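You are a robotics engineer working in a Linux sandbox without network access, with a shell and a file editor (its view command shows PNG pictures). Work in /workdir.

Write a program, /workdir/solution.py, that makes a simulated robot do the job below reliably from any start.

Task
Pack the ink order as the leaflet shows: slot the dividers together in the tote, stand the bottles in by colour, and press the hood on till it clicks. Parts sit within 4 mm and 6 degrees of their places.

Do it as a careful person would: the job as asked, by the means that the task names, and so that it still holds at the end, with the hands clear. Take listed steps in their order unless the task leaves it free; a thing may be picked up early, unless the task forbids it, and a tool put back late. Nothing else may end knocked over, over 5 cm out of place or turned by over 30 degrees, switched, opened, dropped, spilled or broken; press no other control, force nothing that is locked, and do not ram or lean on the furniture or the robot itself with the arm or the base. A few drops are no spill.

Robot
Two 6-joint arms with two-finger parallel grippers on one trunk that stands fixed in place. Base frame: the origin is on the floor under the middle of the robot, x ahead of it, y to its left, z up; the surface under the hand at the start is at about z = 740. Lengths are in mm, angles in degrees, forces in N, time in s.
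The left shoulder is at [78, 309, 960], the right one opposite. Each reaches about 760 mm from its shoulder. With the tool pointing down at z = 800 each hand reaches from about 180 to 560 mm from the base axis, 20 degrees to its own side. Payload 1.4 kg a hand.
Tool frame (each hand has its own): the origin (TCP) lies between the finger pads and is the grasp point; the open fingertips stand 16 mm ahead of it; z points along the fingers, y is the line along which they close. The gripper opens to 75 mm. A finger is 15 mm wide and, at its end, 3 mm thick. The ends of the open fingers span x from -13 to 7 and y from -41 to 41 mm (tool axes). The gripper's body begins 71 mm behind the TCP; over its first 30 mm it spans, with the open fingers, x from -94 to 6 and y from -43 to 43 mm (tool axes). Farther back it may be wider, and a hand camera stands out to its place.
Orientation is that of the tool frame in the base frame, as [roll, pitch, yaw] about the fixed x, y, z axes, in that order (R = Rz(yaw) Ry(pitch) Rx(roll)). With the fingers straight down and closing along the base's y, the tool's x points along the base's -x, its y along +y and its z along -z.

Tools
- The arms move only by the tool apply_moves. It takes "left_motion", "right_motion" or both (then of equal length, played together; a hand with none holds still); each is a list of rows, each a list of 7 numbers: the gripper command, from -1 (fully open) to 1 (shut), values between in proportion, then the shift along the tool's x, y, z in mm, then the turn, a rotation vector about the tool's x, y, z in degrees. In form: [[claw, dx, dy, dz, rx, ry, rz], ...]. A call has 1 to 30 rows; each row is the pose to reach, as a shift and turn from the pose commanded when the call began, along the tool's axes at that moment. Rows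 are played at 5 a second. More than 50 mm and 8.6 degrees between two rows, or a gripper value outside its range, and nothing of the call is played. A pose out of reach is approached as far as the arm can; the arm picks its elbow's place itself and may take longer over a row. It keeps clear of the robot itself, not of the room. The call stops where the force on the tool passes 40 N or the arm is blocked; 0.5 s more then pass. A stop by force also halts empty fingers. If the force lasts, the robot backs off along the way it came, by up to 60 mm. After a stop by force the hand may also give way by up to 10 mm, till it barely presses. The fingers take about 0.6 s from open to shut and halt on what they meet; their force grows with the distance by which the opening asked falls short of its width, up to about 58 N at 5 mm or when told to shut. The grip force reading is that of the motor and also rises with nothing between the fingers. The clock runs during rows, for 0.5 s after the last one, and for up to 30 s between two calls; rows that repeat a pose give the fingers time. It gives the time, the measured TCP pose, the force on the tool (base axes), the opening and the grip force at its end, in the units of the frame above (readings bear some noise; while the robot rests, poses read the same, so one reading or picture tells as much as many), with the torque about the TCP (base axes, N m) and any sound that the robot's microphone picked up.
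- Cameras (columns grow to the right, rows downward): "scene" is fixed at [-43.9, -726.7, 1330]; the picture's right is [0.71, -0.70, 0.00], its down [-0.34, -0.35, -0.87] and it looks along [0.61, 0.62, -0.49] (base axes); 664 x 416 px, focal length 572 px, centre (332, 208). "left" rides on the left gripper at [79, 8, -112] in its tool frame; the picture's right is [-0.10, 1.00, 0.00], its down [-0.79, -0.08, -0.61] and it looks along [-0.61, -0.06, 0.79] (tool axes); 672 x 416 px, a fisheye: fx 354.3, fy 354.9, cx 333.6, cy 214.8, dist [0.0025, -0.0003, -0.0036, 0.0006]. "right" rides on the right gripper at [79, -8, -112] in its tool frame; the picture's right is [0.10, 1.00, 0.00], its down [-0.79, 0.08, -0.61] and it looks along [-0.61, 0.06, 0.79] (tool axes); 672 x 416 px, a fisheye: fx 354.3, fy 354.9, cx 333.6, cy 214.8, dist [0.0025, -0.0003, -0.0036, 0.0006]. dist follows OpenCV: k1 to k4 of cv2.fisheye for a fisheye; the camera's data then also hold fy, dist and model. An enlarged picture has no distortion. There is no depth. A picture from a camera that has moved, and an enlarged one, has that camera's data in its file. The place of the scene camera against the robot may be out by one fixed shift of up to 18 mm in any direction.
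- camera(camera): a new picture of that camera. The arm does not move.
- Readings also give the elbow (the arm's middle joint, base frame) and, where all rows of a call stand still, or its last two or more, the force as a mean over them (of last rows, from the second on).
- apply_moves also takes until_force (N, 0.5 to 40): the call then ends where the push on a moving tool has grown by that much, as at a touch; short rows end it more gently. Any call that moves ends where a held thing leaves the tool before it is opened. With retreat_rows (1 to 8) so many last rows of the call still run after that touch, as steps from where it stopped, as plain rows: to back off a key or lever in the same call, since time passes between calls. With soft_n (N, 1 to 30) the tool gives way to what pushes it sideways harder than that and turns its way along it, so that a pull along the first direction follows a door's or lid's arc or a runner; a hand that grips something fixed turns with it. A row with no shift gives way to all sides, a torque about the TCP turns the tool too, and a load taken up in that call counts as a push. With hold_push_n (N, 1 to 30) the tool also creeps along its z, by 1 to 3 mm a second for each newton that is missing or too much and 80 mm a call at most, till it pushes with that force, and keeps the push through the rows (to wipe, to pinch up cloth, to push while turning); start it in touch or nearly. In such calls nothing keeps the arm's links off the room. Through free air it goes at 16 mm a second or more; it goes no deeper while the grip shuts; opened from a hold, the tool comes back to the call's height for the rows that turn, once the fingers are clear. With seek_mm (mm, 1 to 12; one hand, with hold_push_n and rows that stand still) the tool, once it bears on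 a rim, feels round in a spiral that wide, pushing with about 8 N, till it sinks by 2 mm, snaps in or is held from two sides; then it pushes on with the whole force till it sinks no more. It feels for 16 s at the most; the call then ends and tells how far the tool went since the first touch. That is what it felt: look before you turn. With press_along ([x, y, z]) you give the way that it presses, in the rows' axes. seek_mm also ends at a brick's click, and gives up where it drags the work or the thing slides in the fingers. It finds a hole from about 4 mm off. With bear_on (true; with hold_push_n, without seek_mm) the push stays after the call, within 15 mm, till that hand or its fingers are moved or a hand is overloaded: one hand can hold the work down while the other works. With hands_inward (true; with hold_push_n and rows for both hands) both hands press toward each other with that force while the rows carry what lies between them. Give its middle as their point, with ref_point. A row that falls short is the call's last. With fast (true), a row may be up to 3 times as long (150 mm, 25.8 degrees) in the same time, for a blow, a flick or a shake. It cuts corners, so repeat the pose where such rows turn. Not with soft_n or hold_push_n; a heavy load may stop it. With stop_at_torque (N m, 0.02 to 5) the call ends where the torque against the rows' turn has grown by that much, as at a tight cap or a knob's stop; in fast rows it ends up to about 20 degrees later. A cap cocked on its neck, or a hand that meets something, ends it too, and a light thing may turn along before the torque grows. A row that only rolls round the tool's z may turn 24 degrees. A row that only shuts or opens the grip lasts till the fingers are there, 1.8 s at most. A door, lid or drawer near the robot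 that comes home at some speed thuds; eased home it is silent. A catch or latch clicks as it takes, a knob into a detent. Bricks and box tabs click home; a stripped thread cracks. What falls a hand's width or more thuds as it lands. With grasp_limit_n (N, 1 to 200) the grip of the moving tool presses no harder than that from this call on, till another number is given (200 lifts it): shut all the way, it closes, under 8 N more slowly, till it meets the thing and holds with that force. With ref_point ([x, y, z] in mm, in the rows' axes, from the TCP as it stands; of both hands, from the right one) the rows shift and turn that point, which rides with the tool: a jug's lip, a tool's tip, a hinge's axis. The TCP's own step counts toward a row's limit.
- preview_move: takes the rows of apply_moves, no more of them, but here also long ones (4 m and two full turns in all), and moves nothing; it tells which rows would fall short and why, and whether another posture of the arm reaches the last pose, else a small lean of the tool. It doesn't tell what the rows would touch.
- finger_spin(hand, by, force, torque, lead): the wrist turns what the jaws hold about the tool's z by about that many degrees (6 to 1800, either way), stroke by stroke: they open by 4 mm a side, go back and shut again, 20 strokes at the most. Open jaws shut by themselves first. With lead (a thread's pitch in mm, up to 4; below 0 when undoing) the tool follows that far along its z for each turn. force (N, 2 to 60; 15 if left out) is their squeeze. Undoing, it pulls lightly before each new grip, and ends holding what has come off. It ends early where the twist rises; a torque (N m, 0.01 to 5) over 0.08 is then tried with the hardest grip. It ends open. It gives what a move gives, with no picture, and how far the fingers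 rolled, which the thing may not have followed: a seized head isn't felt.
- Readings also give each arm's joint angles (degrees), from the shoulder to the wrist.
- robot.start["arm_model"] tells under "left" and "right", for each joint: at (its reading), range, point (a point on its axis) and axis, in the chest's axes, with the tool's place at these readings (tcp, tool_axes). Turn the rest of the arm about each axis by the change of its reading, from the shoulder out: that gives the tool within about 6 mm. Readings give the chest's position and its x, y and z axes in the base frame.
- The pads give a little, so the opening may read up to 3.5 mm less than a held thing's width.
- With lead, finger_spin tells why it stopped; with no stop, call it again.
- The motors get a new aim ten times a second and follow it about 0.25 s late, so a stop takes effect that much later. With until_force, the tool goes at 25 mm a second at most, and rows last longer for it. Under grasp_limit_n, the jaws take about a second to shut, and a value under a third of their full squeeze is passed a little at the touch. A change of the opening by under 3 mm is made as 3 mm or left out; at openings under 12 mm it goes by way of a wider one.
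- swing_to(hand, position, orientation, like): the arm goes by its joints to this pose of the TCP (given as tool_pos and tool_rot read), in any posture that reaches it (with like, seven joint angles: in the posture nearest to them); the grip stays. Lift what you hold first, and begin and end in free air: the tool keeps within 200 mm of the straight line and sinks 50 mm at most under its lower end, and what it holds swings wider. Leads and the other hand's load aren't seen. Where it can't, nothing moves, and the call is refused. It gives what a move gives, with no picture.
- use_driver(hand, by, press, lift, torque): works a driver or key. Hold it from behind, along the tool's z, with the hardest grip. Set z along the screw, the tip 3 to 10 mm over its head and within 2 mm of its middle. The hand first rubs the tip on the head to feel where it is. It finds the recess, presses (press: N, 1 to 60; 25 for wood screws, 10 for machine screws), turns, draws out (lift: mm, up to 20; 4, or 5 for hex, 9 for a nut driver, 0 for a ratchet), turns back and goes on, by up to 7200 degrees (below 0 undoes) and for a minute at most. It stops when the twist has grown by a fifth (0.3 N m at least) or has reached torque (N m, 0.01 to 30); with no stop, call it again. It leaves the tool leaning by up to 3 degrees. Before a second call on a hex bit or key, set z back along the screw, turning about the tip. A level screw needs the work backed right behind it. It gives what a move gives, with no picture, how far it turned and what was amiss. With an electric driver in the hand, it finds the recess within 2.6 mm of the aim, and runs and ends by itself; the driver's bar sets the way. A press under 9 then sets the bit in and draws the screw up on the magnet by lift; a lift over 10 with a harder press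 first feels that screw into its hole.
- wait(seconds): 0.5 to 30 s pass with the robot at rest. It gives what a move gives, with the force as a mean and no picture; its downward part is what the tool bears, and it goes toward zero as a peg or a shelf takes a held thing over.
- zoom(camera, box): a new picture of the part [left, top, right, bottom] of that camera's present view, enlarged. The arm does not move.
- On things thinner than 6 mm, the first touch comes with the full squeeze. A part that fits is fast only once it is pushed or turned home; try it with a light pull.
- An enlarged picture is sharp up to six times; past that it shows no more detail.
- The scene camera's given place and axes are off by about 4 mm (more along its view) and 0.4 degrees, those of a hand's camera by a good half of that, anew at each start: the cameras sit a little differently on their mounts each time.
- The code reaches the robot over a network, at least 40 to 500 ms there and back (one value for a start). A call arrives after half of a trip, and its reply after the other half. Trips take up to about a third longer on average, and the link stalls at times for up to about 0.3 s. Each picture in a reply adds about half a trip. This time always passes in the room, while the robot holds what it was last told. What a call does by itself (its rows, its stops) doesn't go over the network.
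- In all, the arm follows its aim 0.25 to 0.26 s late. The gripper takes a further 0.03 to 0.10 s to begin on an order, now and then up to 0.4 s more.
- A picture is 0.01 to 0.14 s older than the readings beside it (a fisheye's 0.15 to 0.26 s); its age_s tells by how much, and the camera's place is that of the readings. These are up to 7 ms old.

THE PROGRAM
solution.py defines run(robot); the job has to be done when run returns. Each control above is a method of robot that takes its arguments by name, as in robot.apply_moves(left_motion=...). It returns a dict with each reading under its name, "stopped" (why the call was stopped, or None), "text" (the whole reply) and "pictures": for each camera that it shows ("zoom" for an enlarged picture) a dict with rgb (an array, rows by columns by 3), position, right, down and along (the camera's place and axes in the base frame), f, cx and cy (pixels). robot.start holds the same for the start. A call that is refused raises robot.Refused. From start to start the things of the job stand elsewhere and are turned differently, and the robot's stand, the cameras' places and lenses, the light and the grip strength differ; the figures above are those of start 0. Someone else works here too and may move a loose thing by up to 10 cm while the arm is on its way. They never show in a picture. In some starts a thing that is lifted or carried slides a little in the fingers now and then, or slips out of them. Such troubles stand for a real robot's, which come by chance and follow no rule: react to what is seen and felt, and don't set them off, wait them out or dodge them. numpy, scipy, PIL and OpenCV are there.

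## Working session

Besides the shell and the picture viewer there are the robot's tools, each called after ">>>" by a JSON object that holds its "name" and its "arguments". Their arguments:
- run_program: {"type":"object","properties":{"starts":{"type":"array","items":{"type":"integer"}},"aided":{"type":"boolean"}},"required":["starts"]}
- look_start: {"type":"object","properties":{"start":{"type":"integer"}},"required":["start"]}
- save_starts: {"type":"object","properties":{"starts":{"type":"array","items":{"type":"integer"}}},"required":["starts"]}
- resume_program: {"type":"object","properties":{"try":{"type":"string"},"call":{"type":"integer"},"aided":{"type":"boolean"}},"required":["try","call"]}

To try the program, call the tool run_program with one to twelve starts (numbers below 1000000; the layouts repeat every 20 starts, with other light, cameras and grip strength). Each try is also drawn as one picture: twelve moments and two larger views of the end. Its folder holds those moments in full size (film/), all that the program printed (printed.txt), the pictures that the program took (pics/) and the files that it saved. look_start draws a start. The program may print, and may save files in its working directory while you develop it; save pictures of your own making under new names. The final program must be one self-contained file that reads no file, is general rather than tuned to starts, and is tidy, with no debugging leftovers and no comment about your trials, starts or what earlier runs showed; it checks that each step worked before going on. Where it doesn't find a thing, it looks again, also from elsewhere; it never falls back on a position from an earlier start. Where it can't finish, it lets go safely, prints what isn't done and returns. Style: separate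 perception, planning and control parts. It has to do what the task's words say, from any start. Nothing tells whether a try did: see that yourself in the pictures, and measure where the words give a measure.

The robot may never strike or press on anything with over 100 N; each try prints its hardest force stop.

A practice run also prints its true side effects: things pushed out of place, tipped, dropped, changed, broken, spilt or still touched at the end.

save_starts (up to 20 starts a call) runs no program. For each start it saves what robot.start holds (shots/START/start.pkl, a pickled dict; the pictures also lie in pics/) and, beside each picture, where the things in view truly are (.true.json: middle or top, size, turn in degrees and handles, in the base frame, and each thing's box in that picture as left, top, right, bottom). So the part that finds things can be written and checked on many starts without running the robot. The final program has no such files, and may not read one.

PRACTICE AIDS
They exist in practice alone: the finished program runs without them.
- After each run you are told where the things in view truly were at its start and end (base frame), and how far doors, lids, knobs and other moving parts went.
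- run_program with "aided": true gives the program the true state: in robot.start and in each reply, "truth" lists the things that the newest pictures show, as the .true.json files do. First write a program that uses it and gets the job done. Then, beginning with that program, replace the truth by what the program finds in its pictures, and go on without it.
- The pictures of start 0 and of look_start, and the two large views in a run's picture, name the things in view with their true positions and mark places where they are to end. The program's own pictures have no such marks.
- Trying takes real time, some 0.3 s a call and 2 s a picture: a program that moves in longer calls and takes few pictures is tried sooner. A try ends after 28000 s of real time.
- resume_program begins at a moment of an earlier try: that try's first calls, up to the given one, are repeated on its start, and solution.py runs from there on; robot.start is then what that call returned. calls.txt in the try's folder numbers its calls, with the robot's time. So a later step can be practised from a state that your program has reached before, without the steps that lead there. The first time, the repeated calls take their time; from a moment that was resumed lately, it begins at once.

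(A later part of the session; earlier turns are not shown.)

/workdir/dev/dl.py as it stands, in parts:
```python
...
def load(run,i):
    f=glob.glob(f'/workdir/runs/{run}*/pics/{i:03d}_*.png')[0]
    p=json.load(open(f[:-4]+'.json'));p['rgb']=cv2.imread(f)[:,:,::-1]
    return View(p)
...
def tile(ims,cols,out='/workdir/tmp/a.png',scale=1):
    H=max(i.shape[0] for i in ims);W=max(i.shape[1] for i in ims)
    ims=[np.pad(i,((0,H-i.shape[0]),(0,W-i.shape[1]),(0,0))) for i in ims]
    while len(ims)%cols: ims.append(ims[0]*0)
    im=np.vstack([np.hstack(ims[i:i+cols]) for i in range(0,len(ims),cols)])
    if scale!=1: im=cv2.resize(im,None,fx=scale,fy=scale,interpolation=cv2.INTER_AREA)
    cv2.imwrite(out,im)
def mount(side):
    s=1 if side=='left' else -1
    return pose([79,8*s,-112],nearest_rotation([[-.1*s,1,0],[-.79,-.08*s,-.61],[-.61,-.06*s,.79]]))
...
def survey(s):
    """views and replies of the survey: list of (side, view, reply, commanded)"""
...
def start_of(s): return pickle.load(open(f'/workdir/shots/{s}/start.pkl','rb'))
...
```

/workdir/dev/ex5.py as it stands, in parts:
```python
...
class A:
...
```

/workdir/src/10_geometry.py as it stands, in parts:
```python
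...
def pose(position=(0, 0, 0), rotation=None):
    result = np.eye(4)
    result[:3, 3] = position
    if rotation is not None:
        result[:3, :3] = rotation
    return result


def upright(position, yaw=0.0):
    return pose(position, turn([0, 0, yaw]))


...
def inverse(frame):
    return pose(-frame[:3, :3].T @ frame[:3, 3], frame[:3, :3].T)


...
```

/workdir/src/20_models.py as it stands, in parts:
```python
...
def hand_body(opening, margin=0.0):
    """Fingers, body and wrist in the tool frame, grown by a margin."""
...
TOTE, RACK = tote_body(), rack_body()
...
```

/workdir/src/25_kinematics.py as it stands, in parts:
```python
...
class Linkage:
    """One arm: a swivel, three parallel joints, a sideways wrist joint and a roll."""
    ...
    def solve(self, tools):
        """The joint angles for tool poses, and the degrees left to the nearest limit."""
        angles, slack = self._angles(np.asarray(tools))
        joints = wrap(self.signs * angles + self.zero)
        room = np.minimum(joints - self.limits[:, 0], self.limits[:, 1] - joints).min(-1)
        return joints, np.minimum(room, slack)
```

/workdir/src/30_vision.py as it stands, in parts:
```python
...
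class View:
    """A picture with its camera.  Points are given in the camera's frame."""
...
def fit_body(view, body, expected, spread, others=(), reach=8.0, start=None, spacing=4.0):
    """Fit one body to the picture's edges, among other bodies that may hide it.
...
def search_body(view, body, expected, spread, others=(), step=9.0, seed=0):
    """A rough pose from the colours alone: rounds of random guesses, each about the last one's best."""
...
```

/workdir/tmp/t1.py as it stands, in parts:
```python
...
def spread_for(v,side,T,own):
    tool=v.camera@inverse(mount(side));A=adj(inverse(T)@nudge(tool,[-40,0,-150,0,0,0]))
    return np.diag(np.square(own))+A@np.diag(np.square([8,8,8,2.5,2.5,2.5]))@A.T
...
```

>>> {"name": "run_program", "arguments": {"starts": [2,9]}}

```text
start 2: the program ran to its end; ended at 162 s after 139 calls; force stops 0; side effects: none; picture: runs/010_start2/film.png
truly, at the start (base frame, mm): short divider middle [525.0, 161.0, 782.0], turned -2.0 degrees; short divider middle [526.0, 199.0, 782.0], turned -2.0 degrees; short divider middle [527.0, 237.0, 782.0], turned -2.0 degrees; long divider middle [528.0, 275.0, 782.0], turned -2.0 degrees; long divider middle [529.0, 313.0, 782.0], turned -2.0 degrees; red ink bottle middle [515.0, -264.0, 791.0], turned -90.0 degrees; blue ink bottle middle [335.0, -121.0, 791.0], turned -94.0 degrees; blue ink bottle middle [341.0, -345.0, 791.0], turned -48.0 degrees; red ink bottle middle [594.0, -191.0, 791.0], turned -17.0 degrees; black ink bottle middle [344.0, -187.0, 791.0], turned -13.0 degrees; black ink bottle middle [385.0, -263.0, 791.0], turned 24.0 degrees; black ink bottle middle [420.0, -379.0, 791.0], turned 40.0 degrees; black ink bottle middle [598.0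, -260.0, 791.0], turned 83.0 degrees; red ink bottle middle [495.0, -414.0, 791.0], turned 110.0 degrees; blue ink bottle middle [691.0, -286.0, 791.0], turned 92.0 degrees; blue ink bottle middle [508.0, -200.0, 791.0], turned 111.0 degrees
truly, at the end (base frame, mm): short divider middle [525.0, 161.0, 782.0], turned -2.0 degrees; short divider middle [526.0, 199.0, 782.0], turned -2.0 degrees; short divider middle [527.0, 237.0, 782.0], turned -2.0 degrees; long divider middle [528.0, 275.0, 782.0], turned -2.0 degrees; long divider middle [529.0, 313.0, 782.0], turned -2.0 degrees; red ink bottle middle [515.0, -264.0, 791.0], turned -90.0 degrees; blue ink bottle middle [335.0, -121.0, 791.0], turned -94.0 degrees; blue ink bottle middle [341.0, -345.0, 791.0], turned -48.0 degrees; red ink bottle middle [594.0, -191.0, 791.0], turned -17.0 degrees; black ink bottle middle [344.0, -187.0, 791.0], turned -13.0 degrees; black ink bottle middle [385.0, -263.0, 791.0], turned 24.0 degrees; black ink bottle middle [420.0, -379.0, 791.0], turned 40.0 degrees; black ink bottle middle [598.0, -260.0, 791.0], turned 83.0 degrees; red ink bottle middle [495.0, -414.0, 791.0], turned 110.0 degrees; blue ink bottle middle [691.0, -286.0, 791.0], turned 92.0 degrees; blue ink bottle middle [508.0, -200.0, 791.0], turned 111.0 degrees
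every row is in reach
t: 130.1
left_tool_pos: [500.0, 9.3, 878.5]
left_tool_rot: [-180.0, 30.0, 150.2]
left_wrist_force: [0.3, 0.0, -0.3]
left_moment: [-0.02, -0.02, 0.03]
left_grip_width: 75.0
left_grasp_force: 0.2
left_joint angles: [33.7, 42.3, 0.0, 72.0, 35.7, 91.9, 3.4]
left_elbow: [224.0, 190.0, 1154.9]
right_tool_
770 [381.0, 96.2, 774.1] [0.3, -0.2, 0.1] None
764 [382.3, 96.6, 769.0] [-0.7, -0.3, 0.4] None
758 [382.7, 96.8, 762.6] [0.6, 0.7, 0.4] None
752 [383.1, 97.4, 757.0] [0.2, -0.5, 3.2] None
746 [383.1, 97.3, 756.8] [-1.3, 0.4, 4.9] None
740 [383.1, 97.4, 756.5] [-2.6, -0.4, 8.6] None
734 [382.8, 97.3, 756.1] [-2.6, 0.4, 13.0] None
728 [382.8, 97.3, 755.8] [-4.1, 1.3, 15.4] None
722 [382.6, 97.1, 755.6] [-4.5, 2.3, 18.3] None
716 [382.9, 97.1, 755.3] [-4.9, 3.2, 22.2] None
710 [382.9, 97.0, 755.1] [-5.9, 3.1, 25.3] None
704 [382.9, 96.9, 754.8] [-7.2, 4.1, 29.7] None
698 [381.6, 97.5, 751.9] [-7.8, 3.9, 33.0] None
t: 158.7
left_tool_pos: [383.2, 97.2, 757.1]
left_tool_rot: [179.8, 10.5, 150.3]
left_wrist_force: [1.0, -0.3, 1.4]
left_moment: [-0.04, 0.0, 0.0]
left_grip_width: 0.0
left_grasp_force: 40.0
left_joint angles: [32.1, 39.5, 0.0, 104.3, 25.7, 90.6, 2.4]
left_elbow: [219.0, 200.0, 1164.0]
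right_tool_pos: [244.1, -484.2, 1010.4]
right_tool_rot: [-179.1, 0.0, 179.9]
right_wrist_force: [-0.1, 0.1, 0.7]
right_moment: [-0.01, 0.01, 0.0]
right_grip_width: 75.0
right_grasp_force: 0.1
right_joint angles: [-38.5, 4.4, 0.0, 93.1, 82.0, 90.7, -38.5]
right_elbow: [91.9, -325.2, 1223.0]
left joints allow a turn about the tool's z of: [120.0, -120.0]
chest position: [0.0, 0.1, 960.2]
chest axes: [[1.0, 0.0, 
[383.2, 97.3, 757.1] [-0.1, -0.3, 0.7]
[376.5, 102.1, 792.9] [0.7, 0.5, 0.3]

start 9: the program ran to its end; ended at 123 s after 138 calls; force stops 0; side effects: none; picture: runs/010_start9/film.png
truly, at the start (base frame, mm): short divider middle [529.0, 154.0, 782.0], turned 1.0 degrees; short divider middle [528.0, 192.0, 782.0], turned 1.0 degrees; short divider middle [528.0, 230.0, 782.0], turned 1.0 degrees; long divider middle [528.0, 268.0, 782.0], turned 1.0 degrees; long divider middle [527.0, 306.0, 782.0], turned 1.0 degrees; red ink bottle middle [504.0, -264.0, 791.0], turned -88.0 degrees; blue ink bottle middle [352.0, -117.0, 791.0], turned -68.0 degrees; blue ink bottle middle [384.0, -433.0, 791.0], turned -39.0 degrees; red ink bottle middle [596.0, -185.0, 791.0], turned -18.0 degrees; black ink bottle middle [366.0, -276.0, 791.0], turned 12.0 degrees; black ink bottle middle [514.0, -342.0, 791.0], turned 24.0 degrees; black ink bottle middle [420.0, -349.0, 791.0], turned 42.0 degrees; black ink bottle middle [646.0, -262.0, 791.0], turned 91.0 degrees; red ink bottle middle [467.0, -457.0, 791.0], turned 75.0 degrees; blue ink bottle middle [581.0, -434.0, 791.0], turned 103.0 degrees; blue ink bottle middle [519.0, -178.0, 791.0], turned 137.0 degrees
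truly, at the end (base frame, mm): short divider middle [529.0, 154.0, 782.0], turned 1.0 degrees; short divider middle [528.0, 192.0, 782.0], turned 1.0 degrees; short divider middle [528.0, 230.0, 782.0], turned 1.0 degrees; long divider middle [528.0, 268.0, 782.0], turned 1.0 degrees; long divider middle [527.0, 306.0, 782.0], turned 1.0 degrees; red ink bottle middle [504.0, -264.0, 791.0], turned -88.0 degrees; blue ink bottle middle [352.0, -117.0, 791.0], turned -68.0 degrees; blue ink bottle middle [384.0, -433.0, 791.0], turned -39.0 degrees; red ink bottle middle [596.0, -185.0, 791.0], turned -18.0 degrees; black ink bottle middle [366.0, -276.0, 791.0], turned 12.0 degrees; black ink bottle middle [514.0, -342.0, 791.0], turned 24.0 degrees; black ink bottle middle [420.0, -349.0, 791.0], turned 42.0 degrees; black ink bottle middle [646.0, -262.0, 791.0], turned 91.0 degrees; red ink bottle middle [467.0, -457.0, 791.0], turned 75.0 degrees; blue ink bottle middle [581.0, -434.0, 791.0], turned 103.0 degrees; blue ink bottle middle [519.0, -178.0, 791.0], turned 137.0 degrees
every row is in reach
t: 97.1
left_tool_pos: [500.7, 9.4, 882.1]
left_tool_rot: [-179.7, 30.3, 150.2]
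left_wrist_force: [-0.2, -0.2, -0.6]
left_moment: [-0.01, -0.01, 0.01]
left_grip_width: 75.0
left_grasp_force: 0.1
left_joint angles: [33.7, 42.0, 0.0, 71.9, 35.9, 91.7, 3.3]
left_elbow: [224.0, 190.9, 1156.0]
right_tool
770 [383.4, 97.1, 776.1] [0.2, 0.4, -0.1] None
764 [382.9, 97.1, 770.1] [0.3, 0.2, 0.9] None
758 [382.7, 97.3, 765.1] [0.3, -0.2, 1.0] None
752 [382.6, 97.4, 758.1] [-0.2, -0.4, 0.7] None
746 [383.2, 96.8, 753.0] [-1.3, -0.1, 3.8] None
740 [383.1, 96.6, 753.0] [-2.0, 0.0, 7.1] None
734 [383.2, 96.7, 753.0] [-2.8, 1.5, 11.4] None
728 [383.2, 96.6, 753.0] [-4.5, 1.3, 15.1] None
722 [383.1, 96.5, 753.0] [-4.9, 3.0, 18.7] None
716 [383.2, 96.5, 753.0] [-6.7, 3.8, 22.8] None
710 [383.2, 96.6, 753.0] [-7.6, 4.3, 26.5] None
704 [383.3, 96.9, 752.4] [-8.7, 5.4, 32.1] None
t: 120.4
left_tool_pos: [384.0, 96.3, 753.0]
left_tool_rot: [179.7, 10.9, 150.2]
left_wrist_force: [-0.9, -0.1, 1.1]
left_moment: [0.03, 0.0, -0.01]
left_grip_width: 0.0
left_grasp_force: 34.5
left_joint angles: [32.2, 40.0, 0.0, 104.5, 24.6, 90.7, 2.4]
left_elbow: [220.9, 199.0, 1162.1]
right_tool_pos: [250.9, -475.8, 970.9]
right_tool_rot: [-179.9, 0.1, 179.9]
right_wrist_force: [-0.1, 0.4, -0.3]
right_moment: [0.01, -0.01, 0.03]
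right_grip_width: 75.0
right_grasp_force: 0.0
right_joint angles: [-36.8, 4.5, 0.0, 102.0, 73.4, 90.0, -36.7]
right_elbow: [93.1, -324.1, 1222.8]
left joints allow a turn about the tool's z of: [120.0, -120.0]
chest position: [0.1, 0.0, 960.0]
chest axes: [[1.0, 0
[384.0, 96.3, 753.0] [-0.2, 0.1, 0.6]
[378.9, 99.2, 786.6] [1.0, -0.5, -0.9]
```

```bash
cd /workdir && cat > tmp/t7.py <<'EOF'
import sys;sys.path.insert(0,'dev');sys.path.insert(0,'tmp')
from dl import *
from t1 import spread_for
def rp(r,side): return pose(r[side+'_tool_pos'],Rotation.from_euler('xyz',r[side+'_tool_rot'],degrees=True).as_matrix())
s=int(sys.argv[1]);L=pickle.load(open(f'runs/010_start{s}/log.pkl','rb'));st=start_of(s);K=Linkage(st,'left');M=inverse(rp(st,'left'))@View(st['pictures']['left']).camera
TO=upright([534,-10,740]);oth=[(hand_body(75,3),inverse(mount('left')))];E=None;first=None
for tag,aim,r in L:
    if tag!='pic': last=(tag,aim,r);continue
    v=View(r)
    if E is None:
        C=spread_for(v,'left',TO,[5,5,5,1,1,1]);F=search_body(v,TOTE,inverse(v.camera)@TO,C,oth);E=v.camera@fit_body(v,TOTE,F,[5,5,5,2,2,2],oth,10).frame
    f=fit_body(v,TOTE,inverse(v.camera)@E,[5,5,5,2,2,2],oth,6)
    read=v.camera@inverse(M);true=TO@inverse(f.frame)@inverse(M);qa,qr,qt=[K.solve(x)[0] for x in (last[1],read,true)]
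    if first is None: first=(true[:3,3]-read[:3,3],qt-qr);G=last[1]
    print('%-8s'%last[0],(read[:3,3]-G[:3,3]).round(1),(true[:3,3]-G[:3,3]-first[0]).round(1),'lag',(qa-qr).round(1),'play',(qt-qr-first[1]).round(1))
EOF
python tmp/t7.py 2; python tmp/t7.py 9 | sed -n '17,31p;47,60p'
```

```text
home     [-6.1  3.   0.4] [-6.1  3.   0.4] lag [-0.   1.4 -2.3  0.6  0.1 -0.4] play [0. 0. 0. 0. 0. 0.]
ax0 2    [-2.4  1.   1.4] [-2.7  0.6  1.4] lag [-0.1  1.3 -2.   0.8  0.1 -0.5] play [ 0. -0.  0. -0.  0.  0.]
ax0 4    [ 1.2 -0.9  2.3] [ 0.8 -1.7  2.1] lag [-0.2  1.1 -1.5  1.   0.  -0.6] play [ 0.1 -0.   0.1 -0.1  0.   0. ]
ax0 6    [ 3.9 -1.   3. ] [ 2.9 -2.8  2.9] lag [-0.2  1.  -1.2  0.8  0.  -0.4] play [ 0.3  0.   0.  -0.   0.1  0. ]
ax0 9    [ 6.4 -2.1  1.5] [ 5.2 -4.2  1.6] lag [-0.3  0.9 -1.4  1.1 -0.1 -0.5] play [ 0.3  0.  -0.   0.   0.1  0. ]
ax0 12   [ 8.4 -2.1  3. ] [ 7.2 -4.5  3.1] lag [-0.4  1.3 -1.7  1.1 -0.2 -0.5] play [ 0.3  0.  -0.  -0.   0.1  0. ]
ax0 9    [ 8.3 -2.   3. ] [ 7.3 -4.4  3.1] lag [-0.2  0.7 -0.7  0.7 -0.1 -0.3] play [ 0.3  0.1 -0.1  0.1  0.1  0. ]
ax0 6    [ 4.3 -0.3 -1.9] [ 3.6 -1.9 -2.4] lag [-0.1  0.  -0.4  0.2 -0.  -0.2] play [ 0.2  0.1 -0.1  0.   0.1 -0. ]
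ax0 3    [ 2.  -0.4 -3.9] [ 2.  -0.8 -4.6] lag [-0.1 -0.6  0.3 -0.3  0.1 -0. ] play [ 0.1  0.1 -0.1  0.   0.1 -0. ]
ax0 0    [-1.1  0.7 -7.6] [-0.8  0.6 -8.5] lag [ 0.  -1.1  0.5 -0.5  0.1  0.2] play [ 0.   0.2 -0.1  0.1  0.1 -0. ]
ax0 -3   [-3.7  1.3 -8.3] [-3.5  1.4 -9.1] lag [ 0.1 -1.2  0.5 -0.4  0.2  0.3] play [ 0.   0.1 -0.1  0.   0.1 -0. ]
ax0 -6   [-7.2  2.3 -7.1] [-6.9  2.2 -7.7] lag [ 0.2 -0.9  0.3 -0.6  0.4  0.5] play [ 0.   0.2 -0.1  0.1  0.  -0. ]
ax0 -9   [-10.8   2.   -6.9] [-10.6   1.9  -7.6] lag [ 0.2 -0.8  0.2 -0.6  0.4  0.6] play [ 0.   0.2 -0.2  0.1  0.  -0. ]
ax0 -12  [-13.6   2.2  -6.6] [-13.4   2.1  -7.2] lag [ 0.2 -0.8  0.3 -0.7  0.4  0.6] play [ 0.   0.2 -0.2  0.2  0.  -0. ]
ax0 -6   [-10.1   2.1  -3.8] [-11.3   0.7  -4.1] lag [-0.   0.2 -1.  -0.   0.2  0.3] play [ 0.2  0.   0.  -0.   0.  -0. ]
ax0 0    [-1.4 -2.7  6.4] [-2.8 -5.   6.6] lag [-0.3  1.  -0.6  0.5  0.  -0.1] play [ 0.3 -0.   0.1 -0.1  0.1  0. ]
ax1 2    [-0.7 -1.4  6.4] [-1.9 -3.8  6.5] lag [-0.4  0.8 -0.2  0.3 -0.1 -0.2] play [ 0.3  0.  -0.1  0.   0.1  0. ]
ax1 4    [-0.1 -0.5  6.3] [-1.3 -2.9  6.4] lag [-0.4  0.5  0.3  0.1 -0.2 -0.4] play [ 0.3  0.  -0.1  0.   0.1  0. ]
ax1 6    [0.6 2.2 4.9] [-0.8 -0.   5. ] lag [-0.3  0.2  0.6 -0.1 -0.2 -0.4] play [ 0.3 -0.   0.  -0.   0.1  0.1]
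ax1 9    [-0.2  7.5  1.2] [-1.2  5.2  1.2] lag [-0.2 -0.1  0.5 -0.4 -0.4 -0.3] play [ 0.3  0.1 -0.1  0.   0.1  0. ]
ax1 12   [-1.1 10.3 -2.1] [-2.4  8.3 -2.4] lag [-0.4 -0.6  0.6 -0.6 -0.5 -0.4] play [ 0.3  0.   0.  -0.   0.1  0. ]
ax1 9    [-1.7  9.4 -2.1] [-2.4  8.4 -2.4] lag [-0.2 -0.1 -0.1 -0.3 -0.4 -0.2] play [ 0.2  0.   0.  -0.   0.1 -0. ]
ax1 6    [-2.6  8.3 -2.2] [-2.4  8.3 -2.3] lag [-0.   0.3 -0.8  0.1 -0.2  0.1] play [ 0.   0.1 -0.1  0.   0.1 -0. ]
ax1 3    [-0.1  5.1  2.2] [0.1 5.3 2.2] lag [ 0.1  0.6 -0.6  0.2 -0.1  0.3] play [-0.  -0.   0.1 -0.   0.1 -0. ]
ax1 0    [0.4 1.  4.3] [0.8 1.4 4.4] lag [ 0.1  0.8 -0.6  0.4  0.   0.4] play [-0.   0.  -0.   0.   0.1 -0.1]
ax1 -3   [-0.2 -2.8  4.6] [ 0.4 -2.5  4.4] lag [ 0.   0.9 -0.7  0.4  0.1  0.4] play [-0.   0.1 -0.1 -0.   0.  -0.1]
ax1 -6   [ 0.5 -6.2  4.1] [ 0.7 -6.2  4. ] lag [ 0.1  0.6 -0.3  0.3  0.3  0.5] play [ 0.   0.  -0.   0.   0.  -0.1]
ax1 -9   [ 1.5 -8.1  3.9] [ 1.7 -8.   3.7] lag [ 0.2  0.6 -0.3  0.4  0.4  0.6] play [ 0.   0.   0.  -0.   0.1 -0. ]
ax1 -12  [  0.9 -11.6   3.9] [  1.4 -11.7   3.7] lag [ 0.2  0.6 -0.4  0.3  0.4  0.6] play [ 0.   0.1 -0.1  0.   0.1 -0.1]
ax1 -6   [ 1.5 -8.6  2.7] [  0.4 -11.    2.2] lag [-0.1 -0.2  0.9 -0.3  0.1  0.1] play [ 0.3  0.1 -0.1 -0.   0.1 -0. ]
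ax1 0    [-2.4 -1.6 -6.8] [-3.8 -3.7 -7.7] lag [-0.3 -1.1  0.6 -0.7 -0.1 -0.3] play [ 0.3  0.1  0.  -0.1  0.1  0. ]
ax2 2    [-2.4 -1.4 -6.7] [-3.8 -3.6 -7.6] lag [-0.3 -1.2  0.3 -0.3 -0.1 -0.3] play [ 0.3  0.1  0.  -0.   0.1  0. ]
ax2 4    [-2.3 -1.3 -6.5] [-3.7 -3.5 -7.4] lag [-0.3 -1.2  0.   0.1 -0.1 -0.3] play [ 0.3  0.1  0.  -0.   0.1  0. ]
ax2 6    [-3.  -0.8 -6.6] [-4.4 -2.9 -7.5] lag [-0.3 -1.3 -0.2  0.2 -0.1 -0.3] play [ 0.3  0.1  0.1 -0.1  0.1  0. ]
ax2 9    [-3.3 -0.8 -4.9] [-4.5 -2.8 -6. ] lag [-0.3 -1.3 -0.5  0.5 -0.1 -0.3] play [ 0.3  0.1 -0.  -0.   0.1  0. ]
ax2 12   [-3.5 -1.1 -1.8] [-4.5 -2.7 -2.8] lag [-0.3 -1.3 -0.4  0.4 -0.1 -0.3] play [ 0.2  0.1  0.  -0.   0.1 -0. ]
ax2 9    [-3.5 -1.2 -1.7] [-4.4 -2.7 -2.6] lag [-0.3 -1.2  0.1 -0.2 -0.1 -0.3] play [ 0.2  0.1  0.  -0.   0.1 -0. ]
ax2 6    [-2.7 -1.7 -1.4] [-3.6 -3.3 -2.2] lag [-0.3 -1.1  0.5 -0.6 -0.1 -0.3] play [ 0.2  0.1 -0.   0.   0.1  0. ]
ax2 3    [-1.5 -1.8 -2.3] [-2.7 -3.8 -2.9] lag [-0.3 -0.9  0.7 -0.5 -0.2 -0.3] play [ 0.3  0.1 -0.   0.   0.1  0. ]
ax2 0    [-1.8 -1.8 -4.3] [-3.  -3.6 -4.8] lag [-0.3 -0.8  0.7 -0.7 -0.2 -0.3] play [ 0.3  0.1 -0.   0.   0.1  0. ]
ax2 -3   [-2.6 -1.1 -8. ] [-3.7 -3.  -8.6] lag [-0.3 -0.6  0.2 -0.4 -0.1 -0.3] play [ 0.3  0.1 -0.1  0.   0.1  0. ]
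ax2 -6   [ -2.5  -0.7 -10.3] [ -3.9  -2.8 -10.8] lag [-0.2 -0.5  0.1 -0.3 -0.1 -0.3] play [ 0.3  0.1 -0.1  0.1  0.1  0. ]
ax2 -9   [-1.5 -1.6 -9.9] [ -2.6  -3.6 -10.5] lag [-0.3 -0.3  0.5 -0.5 -0.1 -0.3] play [ 0.3  0.1 -0.1  0.   0.1  0. ]
ax2 -12  [ -2.2  -1.  -13.9] [ -3.3  -3.  -13.9] lag [-0.2 -0.2  0.  -0.3 -0.1 -0.3] play [ 0.3  0.1 -0.1  0.1  0.1  0. ]
ax2 -6   [ -3.   -0.5 -13.7] [ -4.1  -2.3 -14.2] lag [-0.2 -0.5 -0.7  0.6 -0.1 -0.3] play [ 0.3  0.1 -0.1  0.   0.1 -0. ]
ax2 0    [-2.7 -0.6 -9.7] [ -3.9  -2.3 -10.5] lag [-0.2 -0.8 -0.6  0.6 -0.1 -0.3] play [ 0.3  0.1  0.1 -0.1  0.1  0. ]
dither0  [-0.7 -0.3 -6.2] [-1.6 -1.7 -6.7] lag [-0.  -0.8  0.1  0.1  0.1 -0. ] play [ 0.2  0.1  0.  -0.   0.1  0. ]
dither1  [-1.9  1.9 -3.1] [-1.7  1.9 -3.6] lag [ 0.   0.  -0.6  0.1 -0.   0.1] play [ 0.   0.1 -0.  -0.   0.1 -0. ]
dither0  [-1.1 -0.7  0.4] [-2.5 -2.7 -0. ] lag [-0.1  0.   0.  -0.2 -0.  -0. ] play [ 0.3 -0.   0.1 -0.1  0.1  0. ]
dither1  [ 0.3  1.8 -0.8] [-0.2  1.2 -0.9] lag [ 0.2  0.  -0.2  0.1  0.1  0.2] play [ 0.1 -0.   0.1 -0.   0.1 -0. ]
dither0  [-1.8  3.5 -3.2] [-1.5  3.6 -3.7] lag [ 0.2  0.3 -1.   0.3  0.2  0.2] play [-0.   0.1 -0.  -0.   0.1 -0. ]
dither1  [-1.3  1.7  2.1] [-2.1  0.4  1.8] lag [ 0.1  0.4 -0.2 -0.5  0.2  0.2] play [ 0.2  0.   0.  -0.   0.1 -0. ]
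dither0  [ 0.6  1.2 -0.4] [ 0.9  1.4 -0.7] lag [ 0.1 -0.1  0.1 -0.2 -0.   0.1] play [ 0.   0.1 -0.  -0.   0.1 -0. ]
dither1  [-0.1 -0.5 -1.9] [-0.3 -1.3 -2.2] lag [-0.1 -0.2 -0.2  0.3 -0.1 -0.2] play [ 0.1  0.1 -0.1 -0.   0.1 -0. ]
swing    [-0.  -0.4 -1.9] [-0.3 -1.3 -2.2] lag [-0.  -0.2 -0.1  0.3 -0.1 -0.2] play [ 0.1  0.1 -0.  -0.   0.1 -0. ]
ax1 2    [-0.5 -1.4  4.3] [-2.  -4.1  5.3] lag [-0.4  0.4  0.   0.2 -0.2 -0.4] play [ 0.4  0.1 -0.3  0.2  0.1  0. ]
ax1 4    [0.7 0.6 4.4] [-0.6 -1.8  5.2] lag [-0.3  0.2  0.5 -0.  -0.3 -0.4] play [ 0.3  0.1 -0.2  0.1  0.1  0. ]
ax1 6    [0.5 2.5 2.9] [-0.6  0.   3.8] lag [-0.4 -0.1  0.6 -0.2 -0.4 -0.4] play [ 0.3  0.1 -0.3  0.2  0.1  0. ]
ax1 9    [0.2 5.5 1.4] [-0.7  3.1  1.7] lag [-0.4 -0.4  0.9 -0.5 -0.5 -0.5] play [ 0.3  0.2 -0.4  0.2  0.1  0. ]
ax1 12   [-0.6  9.5 -2. ] [-1.4  7.2 -1.8] lag [-0.4 -0.8  1.  -0.8 -0.5 -0.4] play [ 0.3  0.2 -0.4  0.2  0.2  0. ]
ax1 9    [-0.9  8.6 -2.1] [-1.4  7.2 -1.8] lag [-0.2 -0.4  0.4 -0.5 -0.4 -0.2] play [ 0.2  0.1 -0.3  0.2  0.1 -0. ]
ax1 6    [-1.5  7.2 -1.8] [-1.3  7.1 -1.6] lag [-0.1 -0.1 -0.2 -0.2 -0.3  0. ] play [ 0.   0.1 -0.2  0.1  0.1 -0. ]
ax1 3    [0.2 5.6 0.5] [0.4 5.8 0.9] lag [ 0.2  0.3 -0.3 -0.  -0.1  0.3] play [ 0.   0.  -0.1  0.1  0.1 -0. ]
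ax1 0    [0.7 2.  1.8] [1.  2.3 2.3] lag [ 0.2  0.4 -0.4  0.2 -0.   0.4] play [-0.   0.  -0.1  0.1  0.1 -0.1]
ax1 -3   [ 0.5 -1.5  2.4] [ 0.6 -1.5  3. ] lag [ 0.2  0.6 -0.6  0.4  0.1  0.4] play [-0.   0.  -0.1  0.1  0.  -0.1]
ax1 -6   [ 1.  -4.5  3. ] [ 1.1 -4.7  3.5] lag [ 0.2  0.5 -0.4  0.3  0.2  0.5] play [ 0.   0.  -0.1  0.1  0.1 -0.1]
ax1 -9   [ 0.4 -7.4  3.8] [ 0.5 -7.6  4.1] lag [ 0.2  0.7 -0.5  0.2  0.3  0.4] play [ 0.   0.   0.1 -0.1  0.  -0.1]
ax1 -12  [  0.1 -11.6   3.6] [ -0.1 -12.    3.9] lag [ 0.1  0.7 -0.5  0.3  0.2  0.3] play [ 0.  -0.   0.2 -0.1  0.  -0.1]
ax1 -6   [ 0.7 -9.5  3.2] [ -0.4 -11.7   3.3] lag [-0.3 -0.1  0.8 -0.3 -0.  -0.1] play [ 0.3  0.1  0.  -0.   0.1 -0. ]
ax1 0    [-3.2 -3.7 -4.9] [-4.6 -6.4 -5. ] lag [-0.6 -0.9  0.7 -0.7 -0.3 -0.5] play [ 0.4  0.2 -0.2  0.2  0.2  0. ]
dither0  [-2.6 -0.6 -3.7] [-2.6 -1.1 -3.7] lag [-0.2 -0.3 -0.1 -0.2 -0.1 -0.1] play [ 0.1  0.1 -0.2  0.1  0.1 -0. ]
dither1  [-2.5  1.3 -5.4] [-2.4  0.8 -5.6] lag [-0.1 -0.4 -0.3 -0.1 -0.1  0.2] play [ 0.1  0.2 -0.2  0.1  0.1 -0. ]
dither0  [-1.3 -0.8 -6.3] [-1.2 -2.1 -6.1] lag [-0.2 -0.8  0.2 -0.1 -0.1 -0.1] play [ 0.1  0.2 -0.3  0.2  0.1 -0. ]
dither1  [0.5 0.8 0.5] [ 0.3 -0.2  1.1] lag [ 0.1  0.3 -0.4  0.4 -0.1  0.1] play [ 0.1  0.2 -0.3  0.2  0.1 -0.1]
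dither0  [ 0.6  1.6 -1.2] [ 0.3  1.6 -1.4] lag [ 0.1  0.1 -0.5  0.4 -0.   0.2] play [ 0.1  0.2 -0.3  0.3  0.2 -0. ]
dither1  [ 1.  -1.8  1.4] [ 1.2 -2.5  1.9] lag [-0.1 -0.2  0.5 -0.1 -0.1  0. ] play [ 0.1  0.2 -0.3  0.2  0.1 -0. ]
dither0  [-1.2  1.2 -0.2] [-1.6  0.  -0.1] lag [ 0.   0.2 -0.3 -0.1  0.1  0.3] play [ 0.1  0.1 -0.2  0.1  0.  -0. ]
dither1  [ 0.8 -1.1  2.3] [ 0.6 -2.3  2.6] lag [ 0.   0.   0.4 -0.1  0.1 -0.1] play [ 0.2  0.2 -0.3  0.2  0.2  0. ]
swing    [ 0.8 -1.   2.1] [ 0.5 -2.2  2.6] lag [ 0.   0.   0.4 -0.2  0.2 -0.1] play [ 0.2  0.1 -0.3  0.2  0.2  0. ]
```

```bash
cd /workdir && cat >> dev/dl.py <<'EOF'
def rp(r,side): return pose(r[side+'_tool_pos'],Rotation.from_euler('xyz',r[side+'_tool_rot'],degrees=True).as_matrix())
def plot(series,w=900,h=170,marks=True):
    """series: list of panels; a panel is (title,[(x,y),...])"""
    ims=[];cols=[(0,0,220),(0,150,0),(220,0,0),(0,150,200),(180,0,180),(90,90,90)]
    for title,cs in series:
        im=np.full((h,w,3),255,np.uint8);X=np.concatenate([np.asarray(c[0],float) for c in cs]);Y=np.concatenate([np.asarray(c[1],float) for c in cs])
        f=lambda x,y:np.c_[45+(np.asarray(x)-X.min())/(np.ptp(X)+1e-9)*(w-55),h-14-(np.asarray(y)-Y.min())/(np.ptp(Y)+1e-9)*(h-28)].astype(np.int32)
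        for y in np.linspace(Y.min(),Y.max(),5):
            p=f([X.min(),X.max()],[y,y]);cv2.line(im,tuple(p[0]),tuple(p[1]),(225,225,225));cv2.putText(im,'%.2f'%y,(0,p[0,1]+4),0,.38,(0,0,0))
        for c,col in zip(cs,cols*9):
            p=f(*c[:2])
            if len(c)<3: cv2.polylines(im,[p],False,col,1,cv2.LINE_AA)
            if marks:
                for q in p: cv2.circle(im,tuple(q),2,col,-1)
        cv2.putText(im,f'{title}  x {X.min():.1f}..{X.max():.1f}',(50,11),0,.42,(0,0,0));ims.append(im)
    return np.vstack(ims)
EOF
python - <<'EOF'
import sys;sys.path.insert(0,'dev')
from dl import *
ims=[]
for s in (2,9):
    L=pickle.load(open(f'runs/010_start{s}/log.pkl','rb'));st=start_of(s);K=Linkage(st,'left')
    M=[(r['t'],K.solve(a)[0],K.solve(rp(r,'left'))[0],r) for t,a,r in L if t!='pic'][1:47]
    t=np.array([m[0] for m in M]);A=np.array([m[1] for m in M]);Q=np.array([m[2] for m in M])
    ims.append(plot([(f'J{j+1}',[(t,A[:,j]),(t,Q[:,j])]) for j in range(5)],800,190))
    print(st['right_joint angles'],[m[3]['right_joint angles'][3] for m in M[::6]])
tile(ims,2)
EOF
```

```text
[-38.6, 4.4, 0.0, 93.1, 82.0, 90.7, -38.5] [93.1, 93.1, 93.1, 93.1, 93.1, 93.1, 93.1, 93.1]
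[-36.8, 4.5, 0.0, 101.9, 73.4, 90.0, -36.7] [101.9, 101.9, 101.9, 101.9, 101.9, 102.0, 102.0, 102.0]
```

View /workdir/tmp/a.png

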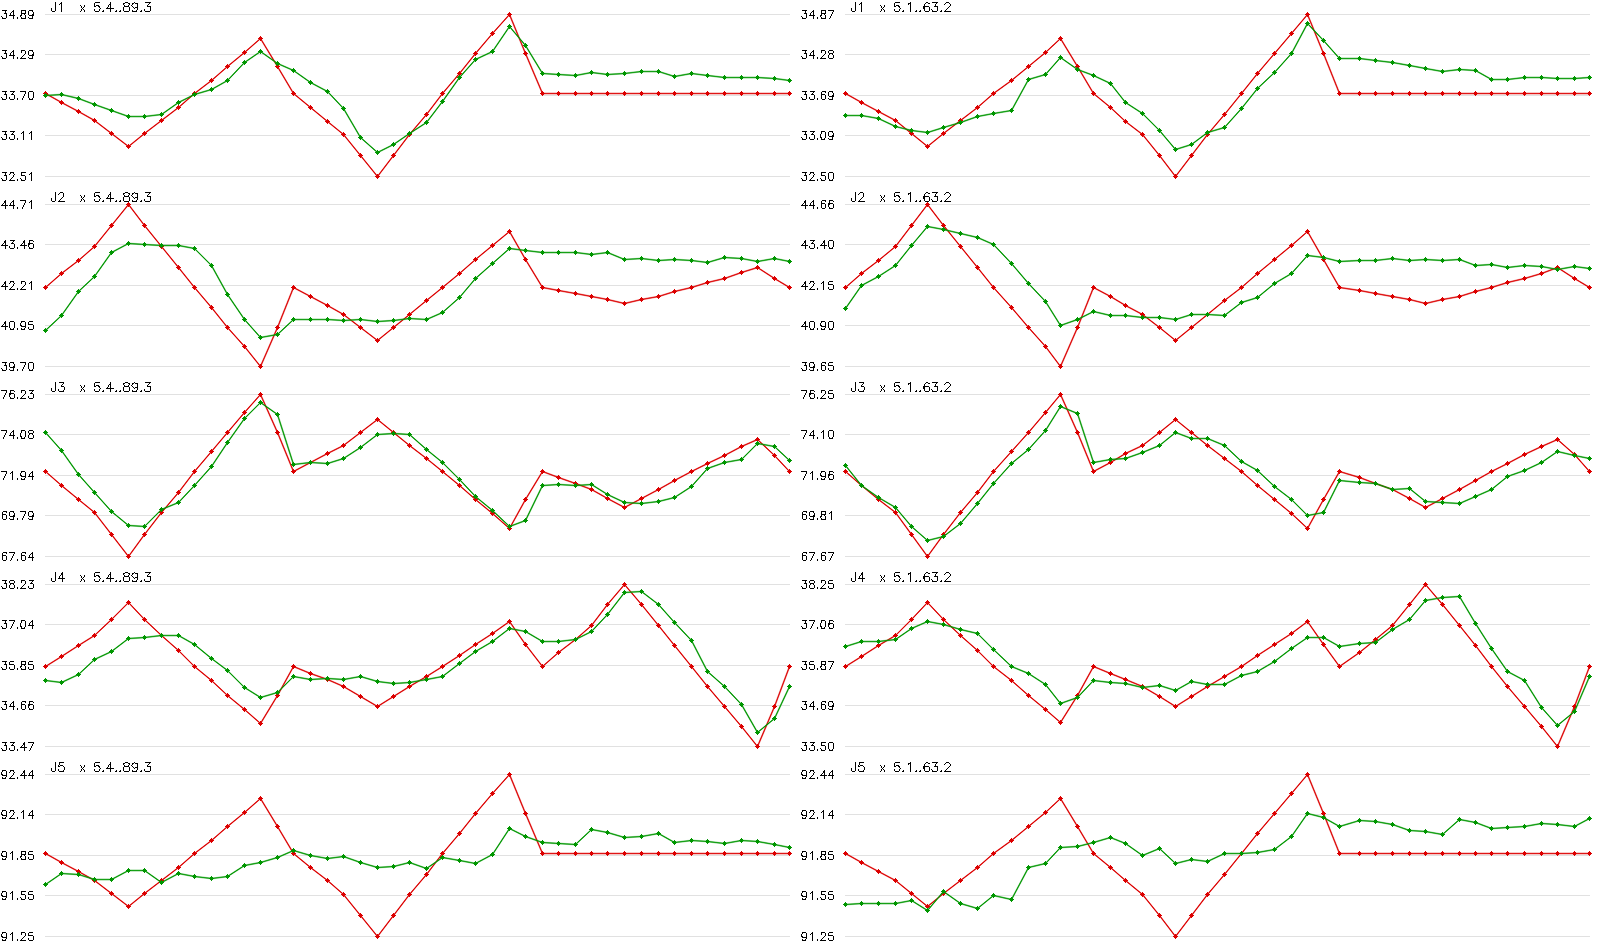

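```bash
cd /workdir
python - <<'EOF'
import sys;sys.path.insert(0,'dev')
from dl import *
def en(v):
    im=v.rgb[:,:,::-1];lo,hi=np.percentile(im,2),np.percentile(im,80)*1.3
    return np.clip((cv2.GaussianBlur(im,(0,0),.7)-lo)/(hi-lo)*255,0,255).astype(np.uint8)
ims=[en(load('005',i)) for i in (3,4,5)]+[en(survey(s)[i][1]) for s,i in ((3,1),(14,0),(13,1))]
tile(ims,3)
L=pickle.load(open('runs/010_start2/log.pkl','rb'));print([ (r['stopped'],r['text'][-300:]) for t,a,r in L if t=='until'])
EOF
```

```text
[("stopped in row 6 (left hand): the force on the tool changed by as much as was asked; the commanded pose now lies on the row's line, as far along as the tool got", "rn about the tool's z of: [120.0, -120.0]\nchest position: [0.0, 0.1, 960.2]\nchest axes: [[1.0, 0.0, 0.0], [0.0, 1.0, 0.0], [0.0, 0.0, 1.0]]\nstopped in row 6 (left hand): the force on the tool changed by as much as was asked; the commanded pose now lies on the row's line, as far along as the tool got")]
```

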